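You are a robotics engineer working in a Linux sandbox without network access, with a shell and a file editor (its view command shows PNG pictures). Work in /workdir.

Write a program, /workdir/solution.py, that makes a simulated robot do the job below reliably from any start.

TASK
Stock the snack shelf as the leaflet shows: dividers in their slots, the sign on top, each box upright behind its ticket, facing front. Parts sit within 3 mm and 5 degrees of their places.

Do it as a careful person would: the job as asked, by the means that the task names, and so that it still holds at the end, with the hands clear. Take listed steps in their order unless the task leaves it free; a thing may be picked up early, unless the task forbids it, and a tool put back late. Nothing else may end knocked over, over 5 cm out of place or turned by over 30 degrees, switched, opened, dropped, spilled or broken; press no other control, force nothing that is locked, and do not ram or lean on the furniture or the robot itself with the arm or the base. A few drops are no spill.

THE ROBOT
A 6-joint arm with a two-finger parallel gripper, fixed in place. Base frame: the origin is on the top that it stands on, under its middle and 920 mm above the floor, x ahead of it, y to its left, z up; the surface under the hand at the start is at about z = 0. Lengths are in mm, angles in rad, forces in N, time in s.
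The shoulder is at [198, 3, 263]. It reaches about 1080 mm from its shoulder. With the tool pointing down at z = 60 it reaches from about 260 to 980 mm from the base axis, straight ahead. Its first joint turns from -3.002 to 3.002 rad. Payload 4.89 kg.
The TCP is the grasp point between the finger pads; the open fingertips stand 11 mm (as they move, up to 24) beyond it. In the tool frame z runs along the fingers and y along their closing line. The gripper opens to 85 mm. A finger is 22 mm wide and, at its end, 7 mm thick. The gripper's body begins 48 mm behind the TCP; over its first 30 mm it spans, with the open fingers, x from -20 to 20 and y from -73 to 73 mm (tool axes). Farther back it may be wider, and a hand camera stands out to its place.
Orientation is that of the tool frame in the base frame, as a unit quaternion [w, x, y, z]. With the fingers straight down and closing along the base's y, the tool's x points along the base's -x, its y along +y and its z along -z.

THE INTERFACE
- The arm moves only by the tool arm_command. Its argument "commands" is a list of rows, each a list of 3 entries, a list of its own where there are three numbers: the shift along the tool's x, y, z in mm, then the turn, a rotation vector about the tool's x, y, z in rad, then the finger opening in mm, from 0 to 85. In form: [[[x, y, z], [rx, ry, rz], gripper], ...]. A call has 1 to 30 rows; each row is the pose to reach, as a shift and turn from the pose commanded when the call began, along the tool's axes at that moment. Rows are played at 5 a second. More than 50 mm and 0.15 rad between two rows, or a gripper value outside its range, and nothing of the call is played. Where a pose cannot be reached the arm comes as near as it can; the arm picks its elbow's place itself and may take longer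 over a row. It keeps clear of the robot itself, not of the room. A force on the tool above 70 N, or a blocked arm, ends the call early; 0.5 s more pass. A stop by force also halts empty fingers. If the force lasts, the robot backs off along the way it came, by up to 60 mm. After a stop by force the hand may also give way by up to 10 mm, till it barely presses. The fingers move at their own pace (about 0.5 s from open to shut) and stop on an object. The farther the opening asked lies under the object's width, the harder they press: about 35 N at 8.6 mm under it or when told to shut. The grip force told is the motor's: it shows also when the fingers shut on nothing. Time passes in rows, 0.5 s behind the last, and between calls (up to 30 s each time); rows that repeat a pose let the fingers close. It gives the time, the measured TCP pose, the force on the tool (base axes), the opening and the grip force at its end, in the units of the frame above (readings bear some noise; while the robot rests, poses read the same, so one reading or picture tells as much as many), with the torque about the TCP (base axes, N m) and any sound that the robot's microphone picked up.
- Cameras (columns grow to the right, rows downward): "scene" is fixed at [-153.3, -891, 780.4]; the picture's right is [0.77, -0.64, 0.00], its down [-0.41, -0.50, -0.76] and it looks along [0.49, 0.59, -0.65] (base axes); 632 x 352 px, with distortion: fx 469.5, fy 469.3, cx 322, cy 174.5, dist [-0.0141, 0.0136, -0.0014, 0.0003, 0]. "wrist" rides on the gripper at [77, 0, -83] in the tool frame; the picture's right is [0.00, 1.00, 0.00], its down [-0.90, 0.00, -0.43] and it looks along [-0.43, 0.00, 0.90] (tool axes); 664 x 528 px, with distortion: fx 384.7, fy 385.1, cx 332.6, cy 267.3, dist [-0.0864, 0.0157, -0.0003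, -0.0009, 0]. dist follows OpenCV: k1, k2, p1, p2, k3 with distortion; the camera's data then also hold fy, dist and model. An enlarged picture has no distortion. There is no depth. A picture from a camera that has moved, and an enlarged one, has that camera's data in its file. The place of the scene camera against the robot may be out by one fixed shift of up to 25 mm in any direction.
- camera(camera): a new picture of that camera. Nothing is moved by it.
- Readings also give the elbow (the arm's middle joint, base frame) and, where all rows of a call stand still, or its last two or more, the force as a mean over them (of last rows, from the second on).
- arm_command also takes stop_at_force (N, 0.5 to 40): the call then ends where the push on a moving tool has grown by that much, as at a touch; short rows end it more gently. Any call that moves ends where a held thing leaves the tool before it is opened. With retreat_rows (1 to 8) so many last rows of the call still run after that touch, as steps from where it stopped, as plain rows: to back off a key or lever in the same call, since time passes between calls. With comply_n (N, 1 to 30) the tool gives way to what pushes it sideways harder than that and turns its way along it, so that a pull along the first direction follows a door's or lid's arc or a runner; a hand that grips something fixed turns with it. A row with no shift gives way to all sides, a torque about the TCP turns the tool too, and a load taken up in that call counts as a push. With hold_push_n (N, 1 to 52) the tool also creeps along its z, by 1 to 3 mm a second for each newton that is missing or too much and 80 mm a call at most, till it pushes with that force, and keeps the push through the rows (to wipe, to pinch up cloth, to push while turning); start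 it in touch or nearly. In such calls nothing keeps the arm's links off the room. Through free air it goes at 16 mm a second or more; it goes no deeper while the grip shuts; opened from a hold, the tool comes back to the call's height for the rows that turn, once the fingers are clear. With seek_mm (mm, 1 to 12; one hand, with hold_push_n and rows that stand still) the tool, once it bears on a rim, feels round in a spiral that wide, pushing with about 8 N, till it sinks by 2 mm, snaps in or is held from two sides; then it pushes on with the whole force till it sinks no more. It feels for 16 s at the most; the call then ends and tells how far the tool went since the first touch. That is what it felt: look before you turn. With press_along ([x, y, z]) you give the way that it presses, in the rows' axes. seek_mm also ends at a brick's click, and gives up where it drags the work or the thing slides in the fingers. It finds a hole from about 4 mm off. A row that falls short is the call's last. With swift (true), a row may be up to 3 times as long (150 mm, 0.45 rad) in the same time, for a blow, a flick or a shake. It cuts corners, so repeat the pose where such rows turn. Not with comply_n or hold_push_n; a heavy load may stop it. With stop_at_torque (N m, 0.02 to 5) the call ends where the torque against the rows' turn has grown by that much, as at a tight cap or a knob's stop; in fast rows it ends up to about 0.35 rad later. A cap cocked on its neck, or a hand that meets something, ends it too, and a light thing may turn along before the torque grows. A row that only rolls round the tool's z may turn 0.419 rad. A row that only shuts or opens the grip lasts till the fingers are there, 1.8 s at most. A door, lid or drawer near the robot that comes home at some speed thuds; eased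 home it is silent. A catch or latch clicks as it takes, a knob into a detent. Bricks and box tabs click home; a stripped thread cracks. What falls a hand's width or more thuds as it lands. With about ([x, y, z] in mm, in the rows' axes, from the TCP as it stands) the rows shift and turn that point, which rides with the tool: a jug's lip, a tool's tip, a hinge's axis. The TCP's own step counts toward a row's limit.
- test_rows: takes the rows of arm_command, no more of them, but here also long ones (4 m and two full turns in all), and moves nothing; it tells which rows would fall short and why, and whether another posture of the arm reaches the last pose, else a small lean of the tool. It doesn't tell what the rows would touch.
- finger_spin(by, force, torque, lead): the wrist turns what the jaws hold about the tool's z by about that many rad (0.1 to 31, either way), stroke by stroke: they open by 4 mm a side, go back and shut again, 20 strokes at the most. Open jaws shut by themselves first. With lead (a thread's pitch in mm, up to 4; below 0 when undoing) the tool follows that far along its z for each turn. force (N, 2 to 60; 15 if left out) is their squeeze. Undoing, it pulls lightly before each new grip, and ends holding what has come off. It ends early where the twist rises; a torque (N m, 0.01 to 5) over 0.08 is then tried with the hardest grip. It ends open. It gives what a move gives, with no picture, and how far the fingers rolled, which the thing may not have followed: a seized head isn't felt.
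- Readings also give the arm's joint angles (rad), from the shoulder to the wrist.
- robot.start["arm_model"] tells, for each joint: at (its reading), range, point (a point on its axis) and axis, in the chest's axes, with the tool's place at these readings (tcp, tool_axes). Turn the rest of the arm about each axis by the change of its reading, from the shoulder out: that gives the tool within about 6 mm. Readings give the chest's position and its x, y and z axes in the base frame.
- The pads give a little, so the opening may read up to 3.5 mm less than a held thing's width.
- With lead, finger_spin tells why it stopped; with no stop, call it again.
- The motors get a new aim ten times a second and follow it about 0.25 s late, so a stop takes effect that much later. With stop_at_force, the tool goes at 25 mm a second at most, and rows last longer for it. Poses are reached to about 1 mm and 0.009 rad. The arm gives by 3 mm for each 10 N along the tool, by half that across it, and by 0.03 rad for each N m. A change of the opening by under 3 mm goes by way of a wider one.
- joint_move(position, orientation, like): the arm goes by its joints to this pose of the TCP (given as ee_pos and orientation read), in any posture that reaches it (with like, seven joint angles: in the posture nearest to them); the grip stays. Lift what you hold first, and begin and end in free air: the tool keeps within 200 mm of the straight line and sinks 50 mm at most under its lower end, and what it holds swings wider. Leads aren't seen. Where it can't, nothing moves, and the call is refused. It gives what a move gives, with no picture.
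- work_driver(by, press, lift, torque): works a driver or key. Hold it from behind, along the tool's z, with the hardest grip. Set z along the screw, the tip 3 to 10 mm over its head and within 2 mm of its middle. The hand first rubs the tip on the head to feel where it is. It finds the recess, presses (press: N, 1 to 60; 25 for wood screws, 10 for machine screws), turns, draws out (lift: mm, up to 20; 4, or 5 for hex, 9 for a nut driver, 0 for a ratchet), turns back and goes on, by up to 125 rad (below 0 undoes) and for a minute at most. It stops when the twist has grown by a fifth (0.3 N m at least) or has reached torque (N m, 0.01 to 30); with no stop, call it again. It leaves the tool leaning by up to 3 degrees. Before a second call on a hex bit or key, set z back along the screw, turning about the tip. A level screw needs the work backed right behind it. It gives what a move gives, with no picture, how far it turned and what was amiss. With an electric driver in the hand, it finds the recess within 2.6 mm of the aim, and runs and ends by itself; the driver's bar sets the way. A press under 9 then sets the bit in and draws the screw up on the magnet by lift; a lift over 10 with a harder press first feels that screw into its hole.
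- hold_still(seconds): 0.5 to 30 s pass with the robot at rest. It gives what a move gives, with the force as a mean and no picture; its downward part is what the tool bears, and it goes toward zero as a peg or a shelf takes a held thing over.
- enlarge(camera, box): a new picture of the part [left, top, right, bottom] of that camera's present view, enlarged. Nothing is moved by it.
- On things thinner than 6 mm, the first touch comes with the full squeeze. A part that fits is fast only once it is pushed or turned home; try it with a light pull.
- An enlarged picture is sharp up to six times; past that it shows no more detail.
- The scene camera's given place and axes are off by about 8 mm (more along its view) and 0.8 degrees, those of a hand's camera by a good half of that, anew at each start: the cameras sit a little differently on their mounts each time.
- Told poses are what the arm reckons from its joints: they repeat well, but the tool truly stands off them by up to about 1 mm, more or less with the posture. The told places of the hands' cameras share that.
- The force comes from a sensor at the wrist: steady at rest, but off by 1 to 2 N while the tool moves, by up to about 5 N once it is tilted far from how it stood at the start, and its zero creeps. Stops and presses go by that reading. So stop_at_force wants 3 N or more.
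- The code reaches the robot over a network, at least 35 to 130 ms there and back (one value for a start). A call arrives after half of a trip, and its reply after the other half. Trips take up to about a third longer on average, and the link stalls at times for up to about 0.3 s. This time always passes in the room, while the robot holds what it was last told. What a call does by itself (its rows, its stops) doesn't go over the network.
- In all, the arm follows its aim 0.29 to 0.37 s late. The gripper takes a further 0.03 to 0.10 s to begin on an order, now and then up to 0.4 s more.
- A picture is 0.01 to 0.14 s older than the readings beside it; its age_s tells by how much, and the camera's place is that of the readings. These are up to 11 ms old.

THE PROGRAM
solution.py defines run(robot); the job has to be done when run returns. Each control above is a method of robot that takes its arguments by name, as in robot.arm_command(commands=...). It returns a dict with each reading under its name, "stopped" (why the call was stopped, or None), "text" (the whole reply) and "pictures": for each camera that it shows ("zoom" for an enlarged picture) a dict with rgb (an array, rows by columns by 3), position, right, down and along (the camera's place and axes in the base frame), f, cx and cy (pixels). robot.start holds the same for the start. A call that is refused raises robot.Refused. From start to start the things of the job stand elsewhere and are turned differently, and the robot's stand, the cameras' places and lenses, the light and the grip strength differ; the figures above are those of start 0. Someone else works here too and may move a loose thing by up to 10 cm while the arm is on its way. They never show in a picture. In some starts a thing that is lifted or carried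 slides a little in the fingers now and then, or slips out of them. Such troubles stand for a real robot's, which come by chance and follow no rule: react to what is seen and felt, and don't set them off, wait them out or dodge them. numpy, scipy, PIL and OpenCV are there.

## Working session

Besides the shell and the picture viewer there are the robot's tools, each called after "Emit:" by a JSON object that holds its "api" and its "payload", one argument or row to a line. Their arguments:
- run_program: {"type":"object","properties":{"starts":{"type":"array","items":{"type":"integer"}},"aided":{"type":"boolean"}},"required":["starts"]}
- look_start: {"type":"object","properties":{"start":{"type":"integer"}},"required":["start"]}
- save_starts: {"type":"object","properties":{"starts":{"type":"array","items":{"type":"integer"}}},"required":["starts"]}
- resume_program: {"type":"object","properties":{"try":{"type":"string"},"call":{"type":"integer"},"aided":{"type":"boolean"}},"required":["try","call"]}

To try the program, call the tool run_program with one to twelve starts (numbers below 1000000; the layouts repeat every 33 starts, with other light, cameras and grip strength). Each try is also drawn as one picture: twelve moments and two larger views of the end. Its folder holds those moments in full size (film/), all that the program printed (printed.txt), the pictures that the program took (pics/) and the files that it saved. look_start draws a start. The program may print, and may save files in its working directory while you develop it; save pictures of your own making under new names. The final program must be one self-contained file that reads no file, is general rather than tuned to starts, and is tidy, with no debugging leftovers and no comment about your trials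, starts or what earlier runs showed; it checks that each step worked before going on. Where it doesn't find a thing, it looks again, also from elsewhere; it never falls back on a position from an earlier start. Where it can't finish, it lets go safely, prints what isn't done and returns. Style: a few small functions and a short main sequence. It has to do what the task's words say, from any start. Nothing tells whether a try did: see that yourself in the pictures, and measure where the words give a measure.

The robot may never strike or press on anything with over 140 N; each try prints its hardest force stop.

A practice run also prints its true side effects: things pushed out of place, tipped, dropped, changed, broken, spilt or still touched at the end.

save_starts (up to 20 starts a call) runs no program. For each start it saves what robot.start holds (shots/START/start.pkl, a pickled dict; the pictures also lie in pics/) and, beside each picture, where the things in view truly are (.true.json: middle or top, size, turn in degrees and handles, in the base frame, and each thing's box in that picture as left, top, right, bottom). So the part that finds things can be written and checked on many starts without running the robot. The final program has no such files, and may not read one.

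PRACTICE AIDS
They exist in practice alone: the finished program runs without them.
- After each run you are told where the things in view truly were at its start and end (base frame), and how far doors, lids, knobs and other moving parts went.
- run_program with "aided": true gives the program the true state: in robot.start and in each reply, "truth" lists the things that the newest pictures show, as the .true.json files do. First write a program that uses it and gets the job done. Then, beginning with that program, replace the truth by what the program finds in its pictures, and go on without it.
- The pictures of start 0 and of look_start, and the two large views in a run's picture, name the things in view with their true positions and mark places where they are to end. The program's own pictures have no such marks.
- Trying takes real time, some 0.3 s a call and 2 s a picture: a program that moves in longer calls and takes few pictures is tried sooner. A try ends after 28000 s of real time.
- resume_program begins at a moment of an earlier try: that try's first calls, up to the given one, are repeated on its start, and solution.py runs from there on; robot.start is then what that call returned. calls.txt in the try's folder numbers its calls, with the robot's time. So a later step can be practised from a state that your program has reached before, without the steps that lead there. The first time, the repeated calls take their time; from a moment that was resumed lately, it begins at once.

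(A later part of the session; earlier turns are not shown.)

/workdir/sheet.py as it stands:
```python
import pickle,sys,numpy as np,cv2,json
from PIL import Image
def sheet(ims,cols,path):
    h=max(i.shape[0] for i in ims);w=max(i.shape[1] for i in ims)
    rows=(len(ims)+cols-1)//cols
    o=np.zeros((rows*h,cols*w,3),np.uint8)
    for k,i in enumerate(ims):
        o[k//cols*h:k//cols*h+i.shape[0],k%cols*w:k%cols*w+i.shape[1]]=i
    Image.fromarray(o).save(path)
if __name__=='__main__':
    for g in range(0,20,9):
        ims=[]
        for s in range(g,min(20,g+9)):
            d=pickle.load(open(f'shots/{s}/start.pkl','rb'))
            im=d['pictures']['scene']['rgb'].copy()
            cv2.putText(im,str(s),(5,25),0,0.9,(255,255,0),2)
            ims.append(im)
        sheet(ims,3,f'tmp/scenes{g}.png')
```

View /workdir/tmp/scenes18.png

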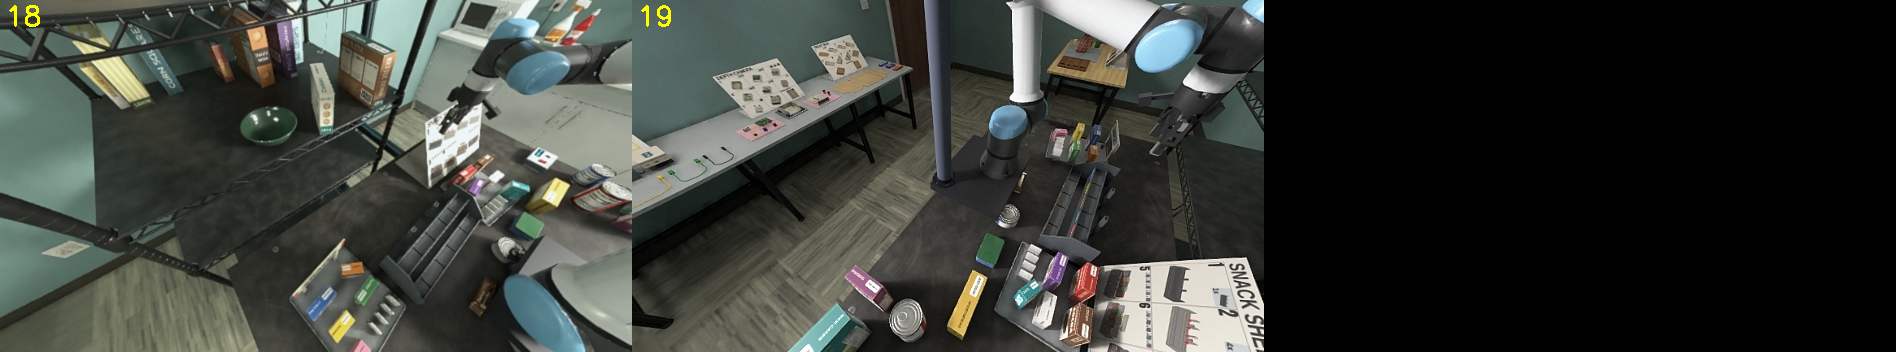

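```bash
cd /workdir; python3 - <<'E'
import pickle,json,numpy as np,cv2
from sheet import sheet
S=list(range(35))+[66]
for s in S:
    d=pickle.load(open(f'/workdir/shots/{s}/start.pkl','rb'))
    t=json.load(open(f'/workdir/shots/{s}/pics/000_scene.true.json'))['things']
    t2=json.load(open(f'/workdir/shots/{s}/pics/000_wrist.true.json'))['things']
    seen={}
    for x in t+t2: seen[(x['name'],tuple(x['centre']))]=x
    print('==',s,d['ee_pos'],d['pictures']['scene']['position'],d['pictures']['scene']['f'])
    print('   ','; '.join(f"{x['name'].replace(' box','').replace('shelf ','').replace('stepped snack ','')} {int(x['centre'][0])},{int(x['centre'][1])}/{int(x.get('yaw',999))}" for k,x in sorted(seen.items()) if 'divider' not in x['name']))
sizes={}
for s in S:
    for c in ('scene','wrist'):
        for x in json.load(open(f'/workdir/shots/{s}/pics/000_{c}.true.json'))['things']:
            sizes.setdefault(x['name'],set()).add(tuple(x['size'])+tuple(x['foot_top_z']))
for k,v in sizes.items(): print(k,v)
ims=[]
for s in range(20,32):
    d=pickle.load(open(f'shots/{s}/start.pkl','rb'))
    im=d['pictures']['scene']['rgb'].copy()
    cv2.putText(im,str(s),(5,25),0,0.9,(255,255,0),2)
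    ims.append(im)
sheet(ims,3,f'tmp/scenes18.png')
E
```

```text
== 0 [204.0, -400.8, 297.1] [-153.3 -891.   780.4] 469.5
    almond 359,-577/-90; cocoa 431,-578/-89; fig roll 361,-463/-94; gummy 300,230/-20; mint 362,131/-95; pretzel 445,238/-97; shelf 328,-171/86; toffee 434,124/-94; wafer 373,245/-99
== 1 [346.7, 518.6, 339.7] [  615.  -1130.   1317.8] 469.5
    almond 597,-85/-42; cocoa 646,-32/-41; fig roll 513,-8/-46; gummy -52,458/-40; mint 89,428/-41; pretzel 69,557/150; shelf 277,185/-49; toffee 129,480/-123; wafer -2,493/-71
== 2 [474.8, -146.2, 274.3] [-1788.7 -1936.4   643.2] 469.5
    almond 381,-392/-74; can of tuna 167,-145/-90; cheese bite 429,-274/-88; cocoa 435,-387/-85; fig roll 357,-277/-90; gummy 292,507/78; header sign 495,423/-89; kettle corn 834,5/-4; oat 292,-406/-85; snack leaflet 583,-379/-90; sponge 170,-295/999; shelf 358,43/-91; stock tray 355,-334/-87; wafer 372,491/-38
== 3 [530.6, -250.8, 358.1] [-126.4 -794.3  811.9] 425.4
    almond 345,-492/-93; cocoa 417,-497/-92; fig roll 352,-379/-97; mint 308,250/-88; oat 272,-499/-92; pretzel 393,350/-93; shelf 344,-57/-90; toffee 389,236/-90; wafer 321,353/-95
== 4 [490.9, 82.3, 291.7] [  11.9 -785.3  795.8] 411.9
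    almond 364,-407/-88; cocoa 436,-405/-87; fig roll 361,-293/-92; gummy 234,445/-78; mint 326,334/-79; pretzel 378,458/-81; shelf 342,27/-93; toffee 397,346/-78; wafer 307,446/-83
== 5 [458.0, -388.6, 319.2] [ -569.8 -1542.7   537.5] 469.5
    almond 339,-425/-122; cocoa 419,-417/-90; fig roll 351,-300/-95; gummy 316,429/-91; mint 380,300/-92; oat 275,-422/-90; pretzel 459,409/-94; shelf 369,-13/-89; wafer 406,417/88
== 6 [478.5, -342.4, 297.0] [  86.3 -956.1  458.9] 469.5
    almond 360,-400/-87; cocoa 432,-398/-86; fig roll 355,-287/-91; gummy 257,468/-65; mint 332,345/-94; pretzel 413,452/-96; shelf 360,30/-98; toffee 404,339/-93; wafer 341,458/-98
== 7 [439.9, 126.7, 266.4] [-271.5 -878.2 1067.8] 469.5
    almond 363,-404/-85; cocoa 435,-399/-84; fig roll 355,-291/-89; gummy 311,484/-94; mint 371,353/-95; pretzel 454,460/-97; shelf 380,34/-91; toffee 443,346/-94; wafer 382,467/-99
== 8 [532.0, 132.1, 283.4] [  -2.8 -766.7  769.3] 405.6
    almond 358,-400/-91; cocoa 430,-402/-90; fig roll 362,-286/-95; gummy 286,460/-84; mint 367,341/-85; pretzel 430,459/-87; shelf 372,35/-96; toffee 439,346/-84; wafer 359,454/-89
== 9 [474.9, -103.6, 265.9] [239.7 639.9 706. ] 215.5
    almond 363,-417/126; cocoa 430,-402/-88; fig roll 351,-277/103; gummy 233,487/158; mint 307,348/-86; pretzel 374,465/-88; shelf 391,33/-89; toffee 379,351/-85; wafer 302,462/-90
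== 10 [489.8, 415.5, 335.2] [-140.2 -546.4  960.2] 420.4
    almond 358,-390/-90; cocoa 430,-391/-89; fig roll 359,-276/-94; gummy 264,479/-87; mint 337,355/-88; pretzel 408,469/-90; shelf 379,22/-92; toffee 409,355/-87; wafer 336,469/-92
== 11 [618.1, -128.7, 295.0] [ -83.  -682.7  782.3] 396.0
    almond 359,-403/-86; cocoa 431,-399/-85; fig roll 354,-289/-90; gummy 290,471/-96; mint 345,337/-97; pretzel 431,440/-99; shelf 340,25/-83; toffee 422,342/126; wafer 360,450/-101
== 12 [526.3, 111.5, 343.0] [-116.  -718.5  788.5] 449.8
    almond 364,-369/-88; cocoa 436,-368/-87; fig roll 363,-255/-92; gummy 275,466/-9; mint 313,345/-98; pretzel 403,446/-100; shelf 340,30/-90; toffee 384,333/-97; wafer 332,457/-102
== 13 [539.7, 47.7, 347.2] [-124.4 -655.9  915.7] 436.9
    almond 352,-424/-88; cocoa 424,-423/-87; fig roll 351,-310/-92; mint 311,290/-78; oat 278,-420/12; pretzel 381,406/-84; shelf 369,-22/-94; toffee 382,304/-77; wafer 289,402/-82
== 14 [592.0, 198.2, 317.9] [-124.2 -724.8  729.9] 438.1
    almond 348,-405/-92; cocoa 419,-408/-91; fig roll 335,-306/86; gummy 268,432/164; mint 339,325/-93; pretzel 418,434/-95; shelf 345,28/-85; toffee 410,320/-92; wafer 346,439/-97
== 15 [591.3, 175.3, 307.2] [386.9 483.5 705.2] 207.9
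    almond 342,-470/-90; cocoa 414,-471/-89; fig roll 344,-356/-94; gummy 316,382/77; mint 387,275/-86; pretzel 453,393/-88; shelf 350,-30/-92; toffee 459,279/-85; wafer 381,389/-90
== 16 [365.1, 347.2, 305.6] [ 229.6 -481.   704.9] 258.7
    almond 354,-376/-87; cocoa 426,-374/-86; fig roll 350,-262/-91; gummy 302,484/-95; mint 358,351/-96; pretzel 443,456/-98; shelf 344,34/-82; toffee 441,322/55; wafer 372,464/-100
== 17 [517.6, 0.3, 311.2] [ -33.1 -503.8 1027.9] 469.5
    almond 367,-396/-88; cocoa 439,-395/-87; fig roll 364,-282/-92; gummy 234,468/-84; mint 314,348/-85; pretzel 378,466/-87; shelf 364,26/-84; toffee 385,352/-84; wafer 319,469/112
== 18 [572.1, -213.9, 267.6] [416.8 487.4 705.2] 192.3
    almond 351,-376/-93; cocoa 422,-382/-92; fig roll 373,-256/99; gummy 285,455/-79; mint 375,343/-80; pretzel 428,467/-82; shelf 345,35/-86; toffee 444,339/-120; wafer 357,456/-84
== 19 [453.5, 60.1, 339.6] [ 207.4 -629.   708.1] 220.9
    almond 364,-383/-89; cocoa 436,-383/-88; fig roll 364,-269/-93; gummy 218,434/24; mint 307,341/-82; pretzel 365,463/-84; shelf 383,18/-93; toffee 378,350/-81; wafer 293,454/-86
== 20 [446.1, -341.9, 370.4] [ 128.7 -827.5  779.6] 380.9
    almond 354,-475/-93; cocoa 426,-480/-92; fig roll 362,-361/-97; gummy 310,428/-98; mint 359,292/-99; pretzel 450,392/-101; shelf 350,-32/-88; toffee 416,292/-98; wafer 372,417/-60
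== 21 [299.9, -406.1, 364.9] [ 120.6 -996.6  757.8] 363.3
    almond 358,-587/-83; cocoa 430,-580/-82; fig roll 346,-474/-87; gummy 315,279/-95; mint 371,146/-96; pretzel 457,250/-98; shelf 324,-164/-96; toffee 443,137/-95; wafer 385,259/-100
== 22 [498.8, 103.4, 266.1] [ 858.9 -668.7  362.1] 469.5
    almond 620,-110/-34; cocoa 654,-50/-43; fig roll 523,-19/-48; gummy -46,463/-51; oat 560,-159/-43; pretzel 75,541/-54; shelf 289,173/-44; toffee 126,459/-142; wafer 18,497/-56
== 23 [529.4, 285.3, 352.0] [  18.5 -725.   879.7] 363.9
    almond 348,-425/-86; cocoa 420,-422/-85; fig roll 343,-311/-90; gummy 285,419/-93; mint 345,288/-94; pretzel 444,386/-90; shelf 377,-14/-89; toffee 416,281/-93; wafer 363,411/-131
== 24 [432.8, 415.1, 340.5] [  91.7 -873.8  684.1] 392.1
    almond 375,-399/-101; cocoa 431,-402/-86; fig roll 356,-290/-91; gummy 254,469/-83; mint 337,351/-84; pretzel 398,471/-86; shelf 371,29/-95; toffee 409,357/-83; wafer 310,476/-106
== 25 [333.8, -303.7, 327.7] [  19.8 -881.1  855.5] 411.1
    almond 351,-608/-91; cocoa 423,-611/-90; fig roll 356,-494/-95; gummy 299,257/-148; mint 368,147/-95; pretzel 466,234/-104; shelf 322,-167/-89; toffee 440,140/-94; wafer 380,261/-99
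== 26 [582.7, 29.5, 321.6] [211.8 630.4 704.9] 228.4
    almond 607,-109/-42; cocoa 656,-56/-41; fig roll 523,-31/-46; gummy -31,442/-158; mint 95,422/133; pretzel 63,551/-50; shelf 288,182/-51; toffee 138,465/-47; wafer 9,504/-52
== 27 [506.8, 149.1, 290.8] [ 401.5 -482.1  703.2] 250.8
    almond 342,-442/-91; cocoa 414,-445/-90; fig roll 346,-328/-95; gummy 249,397/-77; mint 343,288/-78; pretzel 392,413/-80; shelf 351,-26/-83; toffee 414,284/42; wafer 325,386/-162
== 28 [426.0, 270.5, 300.5] [ -43.6  -97.7 1173.3] 461.8
    almond 360,-391/-84; cocoa 432,-385/-83; fig roll 351,-277/-88; gummy 245,481/-93; mint 305,350/-94; pretzel 387,456/-96; shelf 341,26/-89; toffee 379,359/173; wafer 307,474/175
== 29 [347.4, 373.8, 359.1] [-106.4    6.  1143.1] 469.5
    almond 353,-396/-86; cocoa 425,-392/-85; fig roll 346,-282/-90; gummy 260,465/-81; mint 346,350/-82; pretzel 404,472/-84; shelf 361,32/-96; toffee 418,359/-81; wafer 333,463/-86
== 30 [505.3, -208.0, 362.9] [226.6 481.  704.6] 216.8
    almond 362,-364/72; cocoa 429,-377/-86; fig roll 353,-266/-91; gummy 284,469/-86; mint 359,346/-87; pretzel 428,462/-89; shelf 387,32/-89; toffee 431,348/-86; wafer 356,460/-91
== 31 [521.1, 267.9, 305.7] [ -55.2  162.  1131.7] 389.4
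    almond 348,-428/-88; cocoa 420,-427/-87; fig roll 347,-314/-92; gummy 263,482/-97; mint 314,347/-98; pretzel 403,448/-100; shelf 378,37/-90; toffee 385,335/-97; wafer 332,459/-102
== 32 [363.6, -379.6, 367.8] [ -22.5 -994.   388.1] 469.5
    almond 366,-486/-90; cocoa 438,-487/-89; fig roll 367,-372/-94; gummy 286,436/-90; mint 353,308/-91; oat 294,-497/-89; pretzel 430,419/-93; shelf 363,-24/-92; wafer 358,422/-95
== 33 [478.2, 6.7, 341.0] [ -79.4 -912.1  805.6] 431.2
    almond 359,-577/-90; cocoa 431,-578/-89; fig roll 361,-463/-94; gummy 300,230/-20; mint 362,131/-95; pretzel 445,238/-97; shelf 328,-171/86; toffee 434,124/-94; wafer 373,245/-99
== 34 [285.7, 394.6, 294.6] [ 498.2 -558.4  900.8] 411.3
    almond 598,-85/-42; cocoa 646,-32/-41; fig roll 514,-8/-46; gummy -52,458/-40; mint 89,428/-41; pretzel 69,557/150; shelf 277,185/-49; toffee 129,480/-123; wafer -2,493/-71
== 66 [314.0, -405.1, 355.5] [ -11.4 -940.1  808.7] 460.9
    almond 359,-577/-90; cocoa 431,-578/-89; fig roll 361,-463/-94; gummy 300,230/-20; mint 362,131/-95; pretzel 445,238/-97; shelf 328,-171/86; toffee 434,124/-94; wafer 373,245/-99Traceback (most recent call last):
  File "<stdin>", line 16, in <module>
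KeyError: 'size'
```

View /workdir/tmp/scenes18.png

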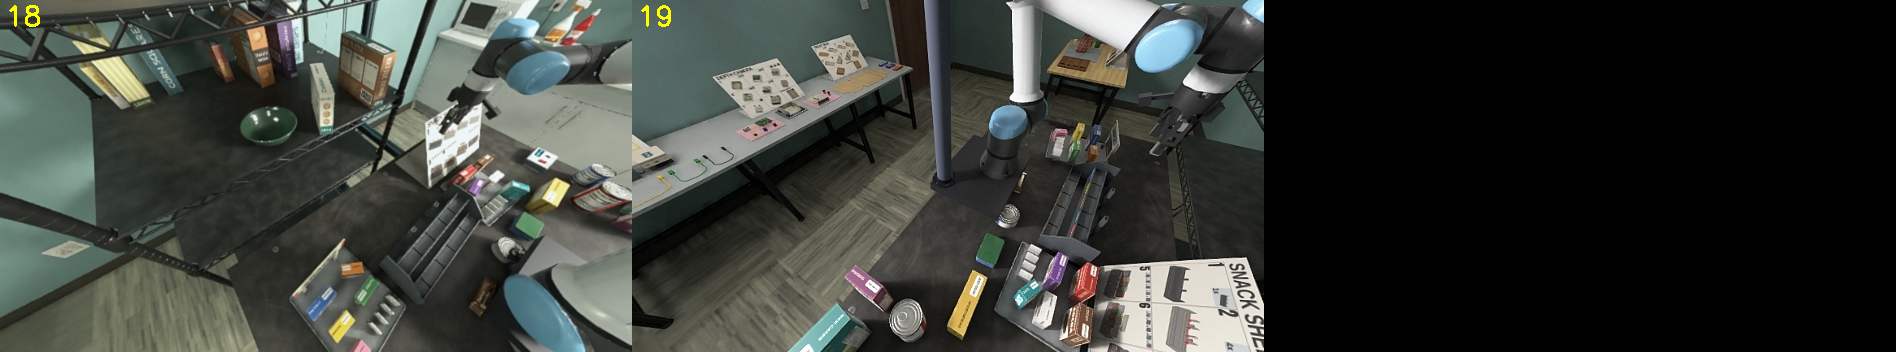

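```bash
cd /workdir; python3 - <<'E'
import pickle,json,numpy as np,cv2
from sheet import sheet
S=list(range(35))+[66]
sizes={}
for s in S:
    for c in ('scene','wrist'):
        for x in json.load(open(f'/workdir/shots/{s}/pics/000_{c}.true.json'))['things']:
            sizes.setdefault(x['name'],set()).add(tuple(x.get('size',[]))+tuple(x.get('foot_top_z',[])))
for k,v in sizes.items(): print(k,v)
print(json.load(open(f'/workdir/shots/2/pics/000_scene.true.json')))
ims=[]
for s in range(20,32):
    d=pickle.load(open(f'shots/{s}/start.pkl','rb'))
    im=d['pictures']['scene']['rgb'].copy()
    cv2.putText(im,str(s),(5,25),0,0.9,(255,255,0),2)
    ims.append(im)
sheet(ims,3,f'tmp/scenes18.png')
for s in S:
    d=pickle.load(open(f'shots/{s}/start.pkl','rb'));p=d['pictures']['wrist']
    print(s,p['f'],p['fy'],p['cx'],p['cy'],p['dist'],np.round(p['position']-d['ee_pos'],1),p['along'],d['joint angles'])
E
cat > solution.py <<'E'
import numpy as np, pickle
from scipy.spatial.transform import Rotation as Rot
def q2R(q): return Rot.from_quat([q[1],q[2],q[3],q[0]]).as_matrix()
def down(yaw,pitch=0):
    # yaw: heading of the tool's -x ; pitch>0 : tool z leans toward heading
    R0=np.diag([-1.,1,-1])
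    return Rot.from_euler('z',yaw,degrees=True).as_matrix()@Rot.from_euler('y',-pitch,degrees=True).as_matrix()@R0
class Arm:
    def __init__(s,robot):
        s.r=robot;s.p=np.array(robot.start['ee_pos'],float);s.R=q2R(robot.start['orientation']);s.g=85;s.n=0
    def go(s,p,R,g=None,**kw):
        p=np.array(p,float);g=s.g if g is None else g
        d=s.R.T@(p-s.p);rv=Rot.from_matrix(s.R.T@R).as_rotvec()
        n=int(max(1,np.ceil(np.linalg.norm(d)/45),np.ceil(np.linalg.norm(rv)/0.14)))
        rows=[[list(d*k/n),list(rv*k/n),g] for k in range(1,n+1)]
        o=s.r.arm_command(commands=rows,**kw);s.p=p;s.R=R;s.g=g
        print(o['text'].replace('\n',' | '), list(o['pictures']) if 'pictures' in o else None)
        return o
    def shot(s,name,zoom=None):
        o=s.r.camera(camera='wrist') if zoom is None else s.r.enlarge(camera='wrist',box=zoom)
        pickle.dump(o,open(name+'.pkl','wb'))
        print(name,o['text'].replace('\n',' | '),{k:{a:(b if a!='rgb' else b.shape) for a,b in v.items()} for k,v in o['pictures'].items()})
def run(robot):
    a=Arm(robot)
    a.go([400,0,330],down(0),85)
    a.shot('a0')
    a.go([330,30,250],down(0),85); a.shot('a1')
    a.go([330,30,180],down(0),85); a.shot('a2')
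    a.go([330,380,330],down(0),85);a.shot('a3')
    a.go([330,380,200],down(0),85);a.shot('a4')
    a.go([330,0,330],down(0),85)
    a.go([330,-340,330],down(0),85);a.shot('a5')
    a.go([330,-340,200],down(0),85);a.shot('a6')
    a.go([350,-380,300],down(0,30),85);a.shot('a7')
    a.shot('z1',[130,0,530,320])
    a.shot('z2',[130,100,330,260])
    a.shot('z3',[330,100,530,260])
E
```

```text
stepped snack shelf {(406.0, 153.0, 112.0, 0.0, 112.0)}
gummy box {(54.0, 30.0, 60.0, 4.0, 64.0)}
shelf divider {(4.0, 34.0, 52.0, 4.0, 56.0)}
mint box {(78.0, 30.0, 70.0, 4.0, 74.0)}
toffee box {(66.0, 30.0, 66.0, 4.0, 70.0)}
fig roll box {(88.0, 30.0, 74.0, 4.0, 78.0)}
almond box {(72.0, 30.0, 68.0, 4.0, 72.0)}
pretzel box {(88.0, 30.0, 100.0, 4.0, 104.0)}
wafer box {(66.0, 30.0, 96.0, 4.0, 100.0)}
cocoa box {(72.0, 30.0, 104.0, 4.0, 108.0)}
oat box {(54.0, 30.0, 92.0, 4.0, 96.0)}
cheese bite box {(78.0, 30.0, 100.0, 4.0, 104.0)}
header sign {(200.0, 4.0, 145.0, 4.0, 149.0)}
snack shelf leaflet {(420.0, 193.0, 265.0, 0.0, 265.0)}
stock tray {(240.0, 220.0, 16.0, 0.0, 16.0)}
can of tuna {(85.0, 85.0, 38.0, 0.0, 38.0)}
kettle corn box {(192.0, 49.0, 160.0, 345.0, 505.0)}
sponge {()}
{'time_s': 0.0, 'things': [{'name': 'stepped snack shelf', 'centre': [358.0, 43.0, 56.0], 'size': [406.0, 153.0, 112.0], 'yaw': -91.0, 'tilt': 0, 'foot_top_z': [0.0, 112.0], 'box': [292, 174, 343, 202]}, {'name': 'gummy box', 'centre': [292.0, 507.0, 34.0], 'size': [54.0, 30.0, 60.0], 'yaw': 78.0, 'tilt': 0, 'foot_top_z': [4.0, 64.0], 'box': [251, 178, 259, 188]}, {'name': 'fig roll box', 'centre': [357.0, -277.0, 41.0], 'size': [88.0, 30.0, 74.0], 'yaw': -90.0, 'tilt': 0, 'foot_top_z': [4.0, 78.0], 'box': [343, 189, 358, 201]}, {'name': 'almond box', 'centre': [381.0, -392.0, 38.0], 'size': [72.0, 30.0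, 68.0], 'yaw': -74.0, 'tilt': 0, 'foot_top_z': [4.0, 72.0]}, {'name': 'wafer box', 'centre': [372.0, 491.0, 52.0], 'size': [66.0, 30.0, 96.0], 'yaw': -38.0, 'tilt': 0, 'foot_top_z': [4.0, 100.0], 'box': [260, 172, 270, 186]}, {'name': 'cocoa box', 'centre': [435.0, -387.0, 56.0], 'size': [72.0, 30.0, 104.0], 'yaw': -85.0, 'tilt': 0, 'foot_top_z': [4.0, 108.0], 'box': [367, 185, 380, 197]}, {'name': 'shelf divider', 'centre': [285.0, -272.0, 30.0], 'size': [4.0, 34.0, 52.0], 'yaw': -87.0, 'tilt': 0, 'foot_top_z': [4.0, 56.0], 'box': [340, 196, 344, 203]}, {'name': 'oat box', 'centre': [292.0, -406.0, 50.0], 'size': [54.0, 30.0, 92.0], 'yaw': -85.0, 'tilt': 0, 'foot_top_z': [4.0, 96.0], 'box': [357, 191, 367, 200]}, {'name': 'shelf divider', 'centre': [283.0, -242.0, 30.0], 'size': [4.0, 34.0, 52.0], 'yaw': -87.0, 'tilt': 0, 'foot_top_z': [4.0, 56.0], 'box': [336, 195, 340, 202]}, {'name': 'cheese bite box', 'centre': [429.0, -274.0, 54.0], 'size': [78.0, 30.0, 100.0], 'yaw': -88.0, 'tilt': 0, 'foot_top_z': [4.0, 104.0], 'box': [351, 184, 365, 192]}, {'name': 'header sign', 'centre': [495.0, 423.0, 77.0], 'size': [200.0, 4.0, 145.0], 'yaw': -89.0, 'tilt': 1, 'foot_top_z': [4.0, 149.0], 'box': [292, 165, 295, 174]}, {'name': 'snack shelf leaflet', 'centre': [583.0, -379.0, 133.0], 'size': [420.0, 193.0, 265.0], 'yaw': -90.0, 'tilt': 0, 'foot_top_z': [0.0, 265.0], 'box': [354, 153, 425, 207]}, {'name': 'stock tray', 'centre': [355.0, -334.0, 8.0], 'size': [240.0, 220.0, 16.0], 'yaw': -87.0, 'tilt': 0, 'foot_top_z': [0.0, 16.0]}, {'name': 'can of tuna', 'centre': [167.0, -145.0, 19.0], 'size': [85.0, 85.0, 38.0], 'yaw': -90.0, 'tilt': 0, 'foot_top_z': [0.0, 38.0], 'box': [306, 198, 320, 207]}, {'name': 'kettle corn box', 'centre': [834.0, 5.0, 425.0], 'size': [192.0, 49.0, 160.0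], 'yaw': -4.0, 'tilt': 0, 'foot_top_z': [345.0, 505.0], 'box': [352, 114, 373, 138]}, {'name': 'sponge', 'centre': [170.0, -295.0, 16.0], 'corners': [[203.0, -338.0, 3.0], [197.0, -248.0, 3.0], [137.0, -252.0, 3.0], [143.0, -342.0, 17.0]], 'top_z': 32.0, 'box': [323, 202, 341, 212]}]}
0 384.7 385.1 332.6 267.3 [-0.0864  0.0157 -0.0003 -0.0009  0.    ] [-76.5   0.   83.4] [ 4.291e-01  5.000e-04 -9.033e-01] [-1.546, -0.141, 0.0, 2.091, 1.95, 1.571, -1.546]
1 384.7 385.1 332.6 267.3 [-0.0864  0.0157 -0.0003 -0.0009  0.    ] [-77.   -0.3  83.6] [ 4.318e-01 -3.000e-04 -9.020e-01] [0.838, 0.23, 0.0, 1.587, 1.817, 1.571, 0.838]
2 384.7 385.1 332.6 267.3 [-0.0864  0.0157 -0.0003 -0.0009  0.    ] [-77.5   0.5  83.4] [ 4.308e-01  1.000e-04 -9.025e-01] [-0.648, -0.08, 0.0, 2.101, 2.019, 1.571, -0.648]
3 384.7 385.1 332.6 267.3 [-0.0864  0.0157 -0.0003 -0.0009  0.    ] [-77.4   0.4  83.4] [ 0.4299 -0.0013 -0.9029] [-0.744, 0.08, 0.0, 1.714, 1.794, 1.573, -0.744]
4 384.7 385.1 332.6 267.3 [-0.0864  0.0157 -0.0003 -0.0009  0.    ] [-76.5   0.2  83.7] [ 4.309e-01  6.000e-04 -9.024e-01] [-0.122, -0.103, 0.0, 2.072, 1.969, 1.571, -0.12]
5 384.7 385.1 332.6 267.3 [-0.0864  0.0157 -0.0003 -0.0009  0.    ] [-77.1  -0.7  83.7] [ 0.4315  0.0011 -0.9021] [-1.018, 0.159, 0.0, 1.726, 1.885, 1.571, -1.018]
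6 384.7 385.1 332.6 267.3 [-0.0864  0.0157 -0.0003 -0.0009  0.    ] [-77.   -0.5  83.4] [ 0.4281  0.0017 -0.9038] [-0.935, 0.141, 0.0, 1.808, 1.948, 1.571, -0.935]
7 384.7 385.1 332.6 267.3 [-0.0864  0.0157 -0.0003 -0.0009  0.    ] [-77.3   0.   83.9] [ 0.4281 -0.0012 -0.9037] [-0.017, -0.175, 0.0, 2.203, 2.025, 1.573, -0.019]
8 384.7 385.1 332.6 267.3 [-0.0864  0.0157 -0.0003 -0.0009  0.    ] [-77.3  -0.2  83.7] [ 4.307e-01  6.000e-04 -9.025e-01] [-0.003, 0.035, 0.0, 1.963, 1.998, 1.571, -0.003]
9 384.7 385.1 332.6 267.3 [-0.0864  0.0157 -0.0003 -0.0009  0.    ] [-76.2   0.   83.9] [ 4.292e-01  4.000e-04 -9.033e-01] [-0.562, -0.101, 0.0, 2.143, 2.042, 1.573, -0.564]
10 384.7 385.1 332.6 267.3 [-0.0864  0.0157 -0.0003 -0.0009  0.    ] [-76.3   0.2  83.6] [ 0.4308  0.0013 -0.9024] [0.543, 0.244, 0.0, 1.58, 1.824, 1.571, 0.543]
11 384.7 385.1 332.6 267.3 [-0.0864  0.0157 -0.0003 -0.0009  0.    ] [-76.9  -0.7  83.5] [ 4.301e-01  7.000e-04 -9.028e-01] [-0.463, 0.216, 0.0, 1.723, 1.939, 1.571, -0.464]
12 384.7 385.1 332.6 267.3 [-0.0864  0.0157 -0.0003 -0.0009  0.    ] [-77.   -0.3  83.6] [ 0.4293 -0.0012 -0.9031] [-0.049, -0.042, 0.0, 1.878, 1.834, 1.571, -0.047]
13 384.7 385.1 332.6 267.3 [-0.0864  0.0157 -0.0003 -0.0009  0.    ] [-76.7   0.4  83.4] [ 4.295e-01 -8.000e-04 -9.031e-01] [-0.182, -0.038, 0.0, 1.862, 1.824, 1.571, -0.182]
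14 384.7 385.1 332.6 267.3 [-0.0864  0.0157 -0.0003 -0.0009  0.    ] [-77.1  -0.5  83.5] [ 0.4319  0.0014 -0.9019] [0.119, 0.185, 0.0, 1.698, 1.885, 1.571, 0.117]
15 384.7 385.1 332.6 267.3 [-0.0864  0.0157 -0.0003 -0.0009  0.    ] [-77.4   0.9  83.4] [ 0.4293 -0.0016 -0.9031] [0.077, 0.176, 0.0, 1.738, 1.913, 1.571, 0.079]
16 384.7 385.1 332.6 267.3 [-0.0864  0.0157 -0.0003 -0.0009  0.    ] [-77.2  -0.2  83.2] [ 0.4316 -0.0023 -0.9021] [0.557, -0.056, 0.0, 1.991, 1.936, 1.573, 0.559]
17 384.7 385.1 332.6 267.3 [-0.0864  0.0157 -0.0003 -0.0009  0.    ] [-76.8  -0.4  83.6] [ 4.313e-01  1.000e-04 -9.022e-01] [-0.297, -0.073, 0.0, 1.991, 1.918, 1.571, -0.297]
18 384.7 385.1 332.6 267.3 [-0.0864  0.0157 -0.0003 -0.0009  0.    ] [-77.3   0.3  83.5] [ 0.4292 -0.0015 -0.9032] [-0.639, 0.201, 0.0, 1.817, 2.019, 1.571, -0.639]
19 384.7 385.1 332.6 267.3 [-0.0864  0.0157 -0.0003 -0.0009  0.    ] [-76.4  -0.1  83.6] [ 4.292e-01  3.000e-04 -9.033e-01] [-0.192, -0.251, 0.0, 2.061, 1.808, 1.571, -0.192]
20 384.7 385.1 332.6 267.3 [-0.0864  0.0157 -0.0003 -0.0009  0.    ] [-76.8   0.3  83.7] [ 4.276e-01  3.000e-04 -9.039e-01] [-0.988, 0.031, 0.0, 1.731, 1.763, 1.571, -0.988]
21 384.7 385.1 332.6 267.3 [-0.0864  0.0157 -0.0003 -0.0009  0.    ] [-77.4  -0.2  83.6] [ 0.4286 -0.0011 -0.9035] [-1.325, -0.075, 0.0, 1.852, 1.778, 1.571, -1.325]
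22 384.7 385.1 332.6 267.3 [-0.0864  0.0157 -0.0003 -0.0009  0.    ] [-76.7   0.6  83.9] [ 0.4303 -0.0013 -0.9026] [-0.072, -0.042, 0.0, 2.087, 2.046, 1.571, -0.07]
23 384.7 385.1 332.6 267.3 [-0.0864  0.0157 -0.0003 -0.0009  0.    ] [-76.4   0.1  83.6] [ 0.4324  0.0012 -0.9017] [0.3, 0.12, 0.0, 1.684, 1.805, 1.571, 0.3]
24 384.7 385.1 332.6 267.3 [-0.0864  0.0157 -0.0003 -0.0009  0.    ] [-76.7   0.3  83.6] [ 0.4295  0.0013 -0.9031] [0.597, 0.148, 0.0, 1.682, 1.829, 1.571, 0.595]
25 384.7 385.1 332.6 267.3 [-0.0864  0.0157 -0.0003 -0.0009  0.    ] [-77.5   0.2  83.7] [ 0.4302 -0.001  -0.9028] [-1.171, -0.215, 0.0, 2.066, 1.852, 1.571, -1.171]
26 384.7 385.1 332.6 267.3 [-0.0864  0.0157 -0.0003 -0.0009  0.    ] [-77.2   0.3  83.4] [ 0.4299 -0.0019 -0.9029] [-0.202, 0.08, 0.0, 1.81, 1.89, 1.571, -0.202]
27 384.7 385.1 332.6 267.3 [-0.0864  0.0157 -0.0003 -0.0009  0.    ] [-77.1  -0.7  83.7] [ 4.287e-01  3.000e-04 -9.034e-01] [0.033, -0.019, 0.0, 1.997, 1.977, 1.571, 0.033]
28 384.7 385.1 332.6 267.3 [-0.0864  0.0157 -0.0003 -0.0009  0.    ] [-77.   -0.5  83.4] [ 4.295e-01  9.000e-04 -9.030e-01] [0.337, -0.07, 0.0, 2.018, 1.948, 1.571, 0.337]
29 384.7 385.1 332.6 267.3 [-0.0864  0.0157 -0.0003 -0.0009  0.    ] [-76.9  -0.3  83.5] [ 4.313e-01 -9.000e-04 -9.022e-01] [0.628, -0.072, 0.0, 1.862, 1.791, 1.571, 0.627]
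30 384.7 385.1 332.6 267.3 [-0.0864  0.0157 -0.0003 -0.0009  0.    ] [-77.2  -0.4  83.8] [ 0.4301 -0.0011 -0.9028] [-0.712, -0.024, 0.0, 1.808, 1.784, 1.571, -0.712]
31 384.7 385.1 332.6 267.3 [-0.0864  0.0157 -0.0003 -0.0009  0.    ] [-77.7  -0.5  83.8] [ 0.4303 -0.001  -0.9026] [0.272, 0.115, 0.0, 1.813, 1.929, 1.571, 0.272]
32 384.7 385.1 332.6 267.3 [-0.0864  0.0157 -0.0003 -0.0009  0.    ] [-77.    0.2  82.6] [ 4.308e-01  6.000e-04 -9.025e-01] [-1.176, -0.04, 0.0, 1.81, 1.77, 1.571, -1.175]
33 384.7 385.1 332.6 267.3 [-0.0864  0.0157 -0.0003 -0.0009  0.    ] [-76.9  -0.7  83.5] [ 4.326e-01 -7.000e-04 -9.016e-01] [-0.311, -0.199, 0.0, 2.019, 1.822, 1.571, -0.311]
34 384.7 385.1 332.6 267.3 [-0.0864  0.0157 -0.0003 -0.0009  0.    ] [-76.5  -0.3  84.1] [ 4.286e-01  4.000e-04 -9.036e-01] [0.75, -0.065, 0.0, 2.028, 1.962, 1.569, 0.75]
66 384.7 385.1 332.6 267.3 [-0.0864  0.0157 -0.0003 -0.0009  0.    ] [-77.5   0.   83.2] [ 4.287e-01 -7.000e-04 -9.034e-01] [-1.295, -0.054, 0.0, 1.855, 1.803, 1.571, -1.295]
```

View /workdir/tmp/scenes18.png

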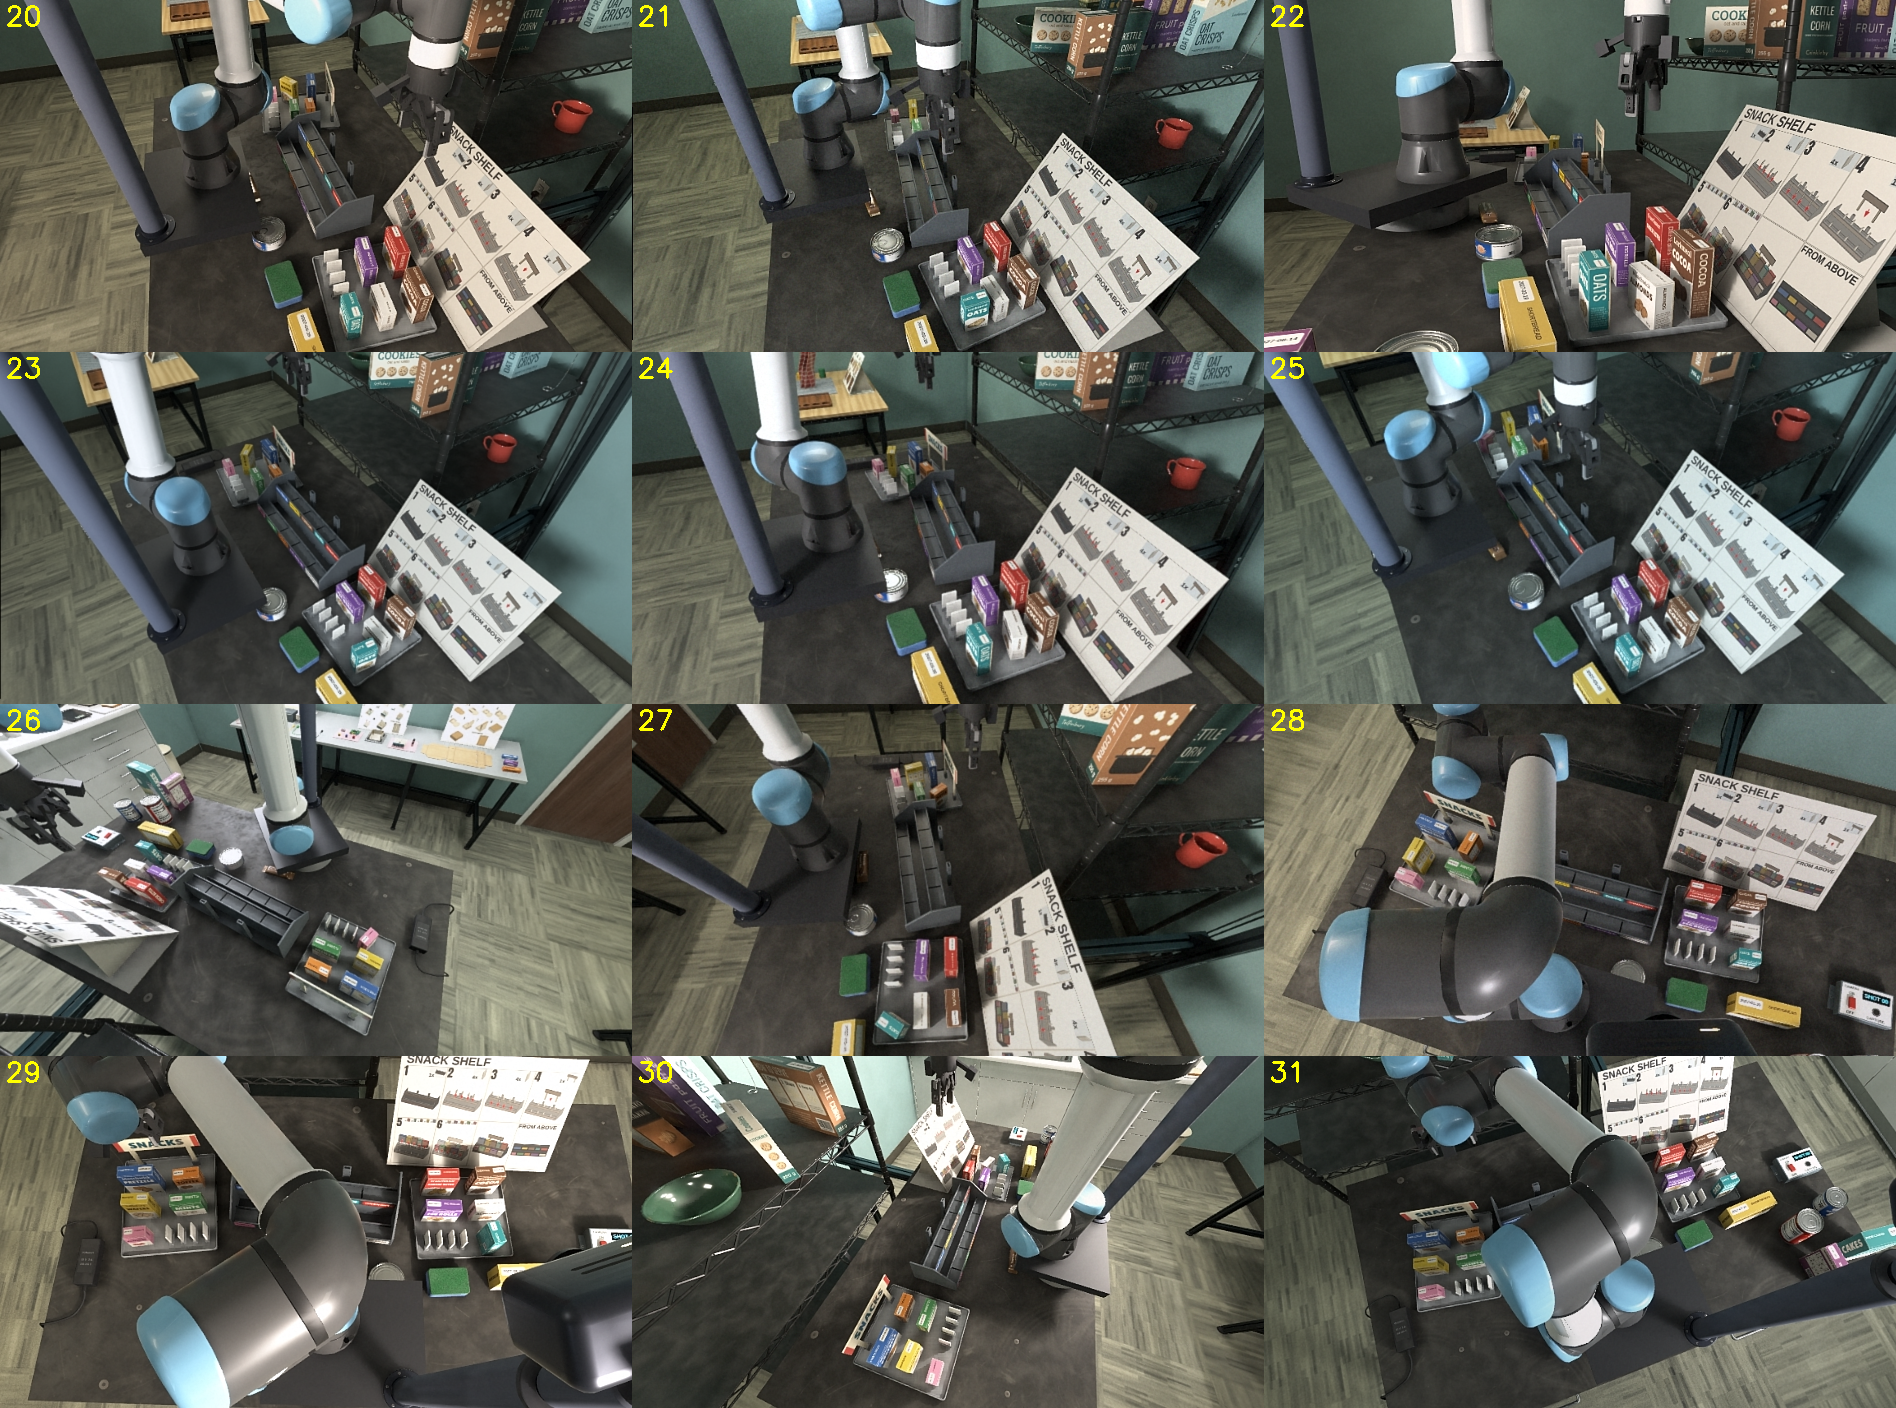

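Emit:
{"api": "run_program", "payload": {
  "starts": [4],
  "aided": true
}}

```text
start 4: the program ran to its end; ended at 16 s after 20 calls; force stops 0; side effects: none; picture: runs/004_start4/film.png
truly, at the start (base frame, mm): stepped snack shelf middle [342.0, 27.0, 56.0], turned -93.0 degrees; gummy box middle [234.0, 445.0, 34.0], turned -78.0 degrees; shelf divider middle [247.0, 372.0, 30.0], turned -80.0 degrees; mint box middle [326.0, 334.0, 39.0], turned -79.0 degrees; shelf divider middle [252.0, 342.0, 30.0], turned -80.0 degrees; toffee box middle [397.0, 346.0, 37.0], turned -78.0 degrees; shelf divider middle [290.0, -345.0, 30.0], turned -89.0 degrees; fig roll box middle [361.0, -293.0, 41.0], turned -92.0 degrees; shelf divider middle [290.0, -315.0, 30.0], turned -89.0 degrees; almond box middle [364.0, -407.0, 38.0], turned -88.0 degrees; pretzel box middle [378.0, 458.0, 54.0], turned -81.0 degrees; shelf divider middle [257.0, 313.0, 30.0], turned -80.0 degrees; wafer box middle [307.0, 446.0, 52.0], turned -83.0 degrees; shelf divider middle [262.0, 283.0, 30.0], turned -80.0 degrees; cocoa box middle [436.0, -405.0, 56.0], turned -87.0 degrees; shelf divider middle [289.0, -285.0, 30.0], turned -89.0 degrees
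truly, at the end (base frame, mm): stepped snack shelf middle [342.0, 27.0, 56.0], turned -93.0 degrees; shelf divider middle [290.0, -345.0, 30.0], turned -89.0 degrees; fig roll box middle [361.0, -293.0, 41.0], turned -92.0 degrees; shelf divider middle [290.0, -315.0, 30.0], turned -89.0 degrees; almond box middle [364.0, -407.0, 38.0], turned -88.0 degrees; cocoa box middle [436.0, -405.0, 56.0], turned -87.0 degrees; shelf divider middle [289.0, -285.0, 30.0], turned -89.0 degrees; oat box middle [292.0, -419.0, 50.0], turned -87.0 degrees; shelf divider middle [288.0, -255.0, 30.0], turned -89.0 degrees; cheese bite box middle [433.0, -291.0, 54.0], turned -90.0 degrees; stock tray middle [357.0, -350.0, 8.0], turned -89.0 degrees; snack shelf leaflet middle [585.0, -370.0, 133.0], turned -90.0 degrees; shortbread box middle [183.0, -475.0, 38.0], turned -87.0 degrees; sponge middle [170.0, -295.0, 16.0]; can of tuna middle [167.0, -145.0, 19.0], turned -90.0 degrees
 [-0.3, -1.0, 0.1] | ft_torque: [0.14, -0.03, 0.01] | width: 85.2 | grasp_force: 0.2 | joint angles: [-1.213, 0.021, 0.0, 2.229, 2.246, 1.571, -1.211] | elbow: [70.1, -6.1, 688.0] | joints allow a turn about the tool's z of: [4.189, -1.745] | chest position: [-0.3, -0.0, 263.2] | chest axes: [[1.0, 0.0, 0.0], [0.0, 1.0, 0.0], [0.0, 0.0, 1.0]] []
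a6 taken {'wrist': {'position': array([ 254. , -340. ,  283.2]), 'right': array([5.0e-04, 1.0e+00, 2.1e-03]), 'down': array([ 0.9025, -0.0013,  0.4305]), 'along': array([ 0.4305,  0.0017, -0.9025]), 'f': 384.7, 'cx': 332.6, 'cy': 267.3, 'fy': 385.1, 'dist': array([-0.0864,  0.0157, -0.0003, -0.0009,  0.    ]), 'model': 'radial', 'age_s': 0.039, 'rgb': (528, 664, 3)}}
clock: 15.4 | ee_pos: [350.1, -380.3, 301.2] | orientation: [0.259, 0.001, 0.966, -0.001] | contact_force: [0.3, -0.6, -0.5] | ft_torque: [0.06, 0.0, 0.09] | width: 85.2 | grasp_force: 0.0 | joint angles: [-1.48, -0.129, 0.0, 2.175, 2.101, 1.051, -1.464] | elbow: [61.9, 55.0, 684.1] | joints allow a turn about the tool's z of: [4.538, -1.571] | chest position: [-0.3, -0.0, 263.2] | chest axes: [[1.0, 0.0, 0.0], [0.0, 1.0, 0.0], [0.0, 0.0, 1.0]] []
a7 taken {'wrist': {'position': array([ 242.3, -379.7,  334.7]), 'right': array([ 1.8e-03,  1.0e+00, -5.0e-04]), 'down': array([ 5.660e-01, -7.000e-04,  8.244e-01]), 'along': array([ 0.8244, -0.0017, -0.566 ]), 'f': 384.7, 'cx': 332.6, 'cy': 267.3, 'fy': 385.1, 'dist': array([-0.0864,  0.0157, -0.0003, -0.0009,  0.    ]), 'model': 'radial', 'age_s': 0.049, 'rgb': (528, 664, 3)}}
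z1 1.55 times; it has an f, cx and cy of its own {'zoom': {'position': array([ 242.3, -379.6,  334.6]), 'right': array([ 1.8e-03,  1.0e+00, -2.0e-04]), 'down': array([ 0.5658, -0.0009,  0.8246]), 'along': array([ 0.8246, -0.0016, -0.5658]), 'f': 594.5, 'cx': 335.5, 'cy': 439.9, 'age_s': 0.053, 'rgb': (524, 664, 3)}}
z2 3.15 times; it has an f, cx and cy of its own {'zoom': {'position': array([ 242.3, -379.6,  334.5]), 'right': array([ 1.8e-03,  1.0e+00, -1.0e-04]), 'down': array([ 0.5657, -0.001 ,  0.8246]), 'along': array([ 0.8246, -0.0015, -0.5657]), 'f': 1210.0, 'cx': 667.0, 'cy': 546.4, 'age_s': 0.046, 'rgb': (524, 664, 3)}}
z3 3.14 times; it has an f, cx and cy of its own {'zoom': {'position': array([ 242.3, -379.6,  334.4]), 'right': array([0.0018, 1.    , 0.    ]), 'down': array([ 0.5657, -0.0011,  0.8247]), 'along': array([ 0.8247, -0.0015, -0.5657]), 'f': 1208.6, 'cx': 13.0, 'cy': 546.3, 'age_s': 0.04, 'rgb': (524, 664, 3)}}
```

```bash
cd /workdir; ls runs/004_start4 runs/004_start4/pics; head -c 2500 runs/004_start4/printed.txt; cat runs/004_start4/calls.txt | head; python3 - <<'E'
import pickle,glob
from sheet import sheet
L=lambda n:list(pickle.load(open(f'/workdir/runs/004_start4/{n}.pkl','rb'))['pictures'].values())[0]['rgb']
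sheet([L(n) for n in ['a0','a1','a2','a3','a4','a5']],3,'tmp/a.png')
sheet([L(n) for n in ['a6','a7','z1','z2','z3']],3,'tmp/b.png')
E
```

```text
runs/004_start4:
a0.pkl
a1.pkl
a2.pkl
a3.pkl
a4.pkl
a5.pkl
a6.pkl
a7.pkl
calls.txt
film
film.png
pics
printed.txt
solution.py
z1.pkl
z2.pkl
z3.pkl

runs/004_start4/pics:
000_scene.json
000_scene.png
000_wrist.json
000_wrist.png
002_wrist.json
002_wrist.png
004_wrist.json
004_wrist.png
006_wrist.json
006_wrist.png
009_wrist.json
009_wrist.png
011_wrist.json
011_wrist.png
015_wrist.json
015_wrist.png
017_wrist.json
017_wrist.png
019_wrist.json
019_wrist.png
020_zoom.json
020_zoom.png
021_zoom.json
021_zoom.png
022_zoom.json
022_zoom.png
clock: 1.3 | ee_pos: [400.2, 0.2, 329.3] | orientation: [0.002, 0.001, 1.0, 0.002] | contact_force: [-0.4, -1.2, -0.2] | ft_torque: [0.18, -0.06, 0.0] | width: 85.2 | grasp_force: 0.0 | joint angles: [-0.407, -0.417, 0.0, 2.194, 1.78, 1.566, -0.407] | elbow: [-95.1, 75.0, 652.0] | joints allow a turn about the tool's z of: [3.316, -2.618] | chest position: [-0.3, -0.0, 263.2] | chest axes: [[1.0, 0.0, 0.0], [0.0, 1.0, 0.0], [0.0, 0.0, 1.0]] []
a0 taken {'wrist': {'position': array([323.1,   0.5, 412.7]), 'right': array([6.0e-04, 1.0e+00, 3.3e-03]), 'down': array([ 0.9013, -0.0019,  0.4332]), 'along': array([ 0.4332,  0.0027, -0.9013]), 'f': 384.7, 'cx': 332.6, 'cy': 267.3, 'fy': 385.1, 'dist': array([-0.0864,  0.0157, -0.0003, -0.0009,  0.    ]), 'model': 'radial', 'age_s': 0.044, 'rgb': (528, 664, 3)}}
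clock: 2.6 | ee_pos: [330.1, 29.7, 249.7] | orientation: [0.001, 0.001, 1.0, 0.0] | contact_force: [-0.4, -1.1, 0.2] | ft_torque: [0.16, -0.06, 0.0] | width: 85.2 | grasp_force: 0.1 | joint angles: [-0.407, -0.588, 0.0, 2.484, 1.897, 1.571, -0.405] | elbow: [-154.0, 100.0, 616.9] | joints allow a turn about the tool's z of: [3.316, -2.618] | chest position: [-0.3, -0.0, 263.2] | chest axes: [[1.0, 0.0, 0.0], [0.0, 1.0, 0.0], [0.0, 0.0, 1.0]] []
a1 taken {'wrist': {'position': array([253.5,  30.3, 333.4]), 'right': array([9.e-04, 1.e+00, 8.e-04]), 'down': array([ 0.9019, -0.0011,  0.432 ]), 'along': array([ 4.320e-01,  3.000e-04, -9.019e-01]), 'f': 384.7, 'cx': 332.6, 'cy': 267.3, 'fy': 385.1, 'dist': array([-0.0864,  0.0157, -0.0003, -0.0009,  0.    ]), 'model': 'radial', 'age_s': 0.04, 'rgb': (528, 664, 3)}}
clock: 3.8 | ee_pos: [329.3, 30.1, 180.2] | orientation: [-0.001, 0.001, 1.0, 0.001] | contact_force: [0.1, -1.6, 0.1] | ft_torque: [0.22, 0.02, 0.02] | width: 85.2 | grasp_force: 0.1 | joint angles: [-0.405, -0.456, 0.0, 2.628, 2.171, 1.571, -0.405] | elbow: [-109.1, 79.9, 645.1] | joints allow a turn about the tool's z of: [3.316, -2.618] | chest position: [-0.3, -0.0, 263.2] | chest axes: [[1.0, 0.0, 0.0], [0.0, 1.0, 0.0], [0.0, 0.0, 1.0]] []
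a2 taken {'wrist': {'position': array([252.9,  30.2, 263.9]), 'right': array([6.0e-04, 1.0e+00, 1.2e-03]), 'down': array([ 0.9033, -0.0011,  0.4291]), 'along': array([ 4.291e-01,  8.000e-04, -9.033e-01]), 'f': 384.7, 'cx': 332.6, 'cy': 267.3, 'fy': 385.1, 'dist': array([-0.0864,  0.0157, -0.0003, -0.0009,  0.    ]), 'model': 'radial', 'age_s': 0.049, 'rgb': (528, 664, 3)}}
clock: 6.3 | ee_pos: [329.3, 379.7, 331 1.3 s arm_command
2 1.3 s camera
3 2.6 s arm_command
4 2.7 s camera
5 3.8 s arm_command
6 3.8 s camera
7 6.3 s arm_command
8 6.4 s camera
9 7.7 s arm_command
10 7.7 s camera
```

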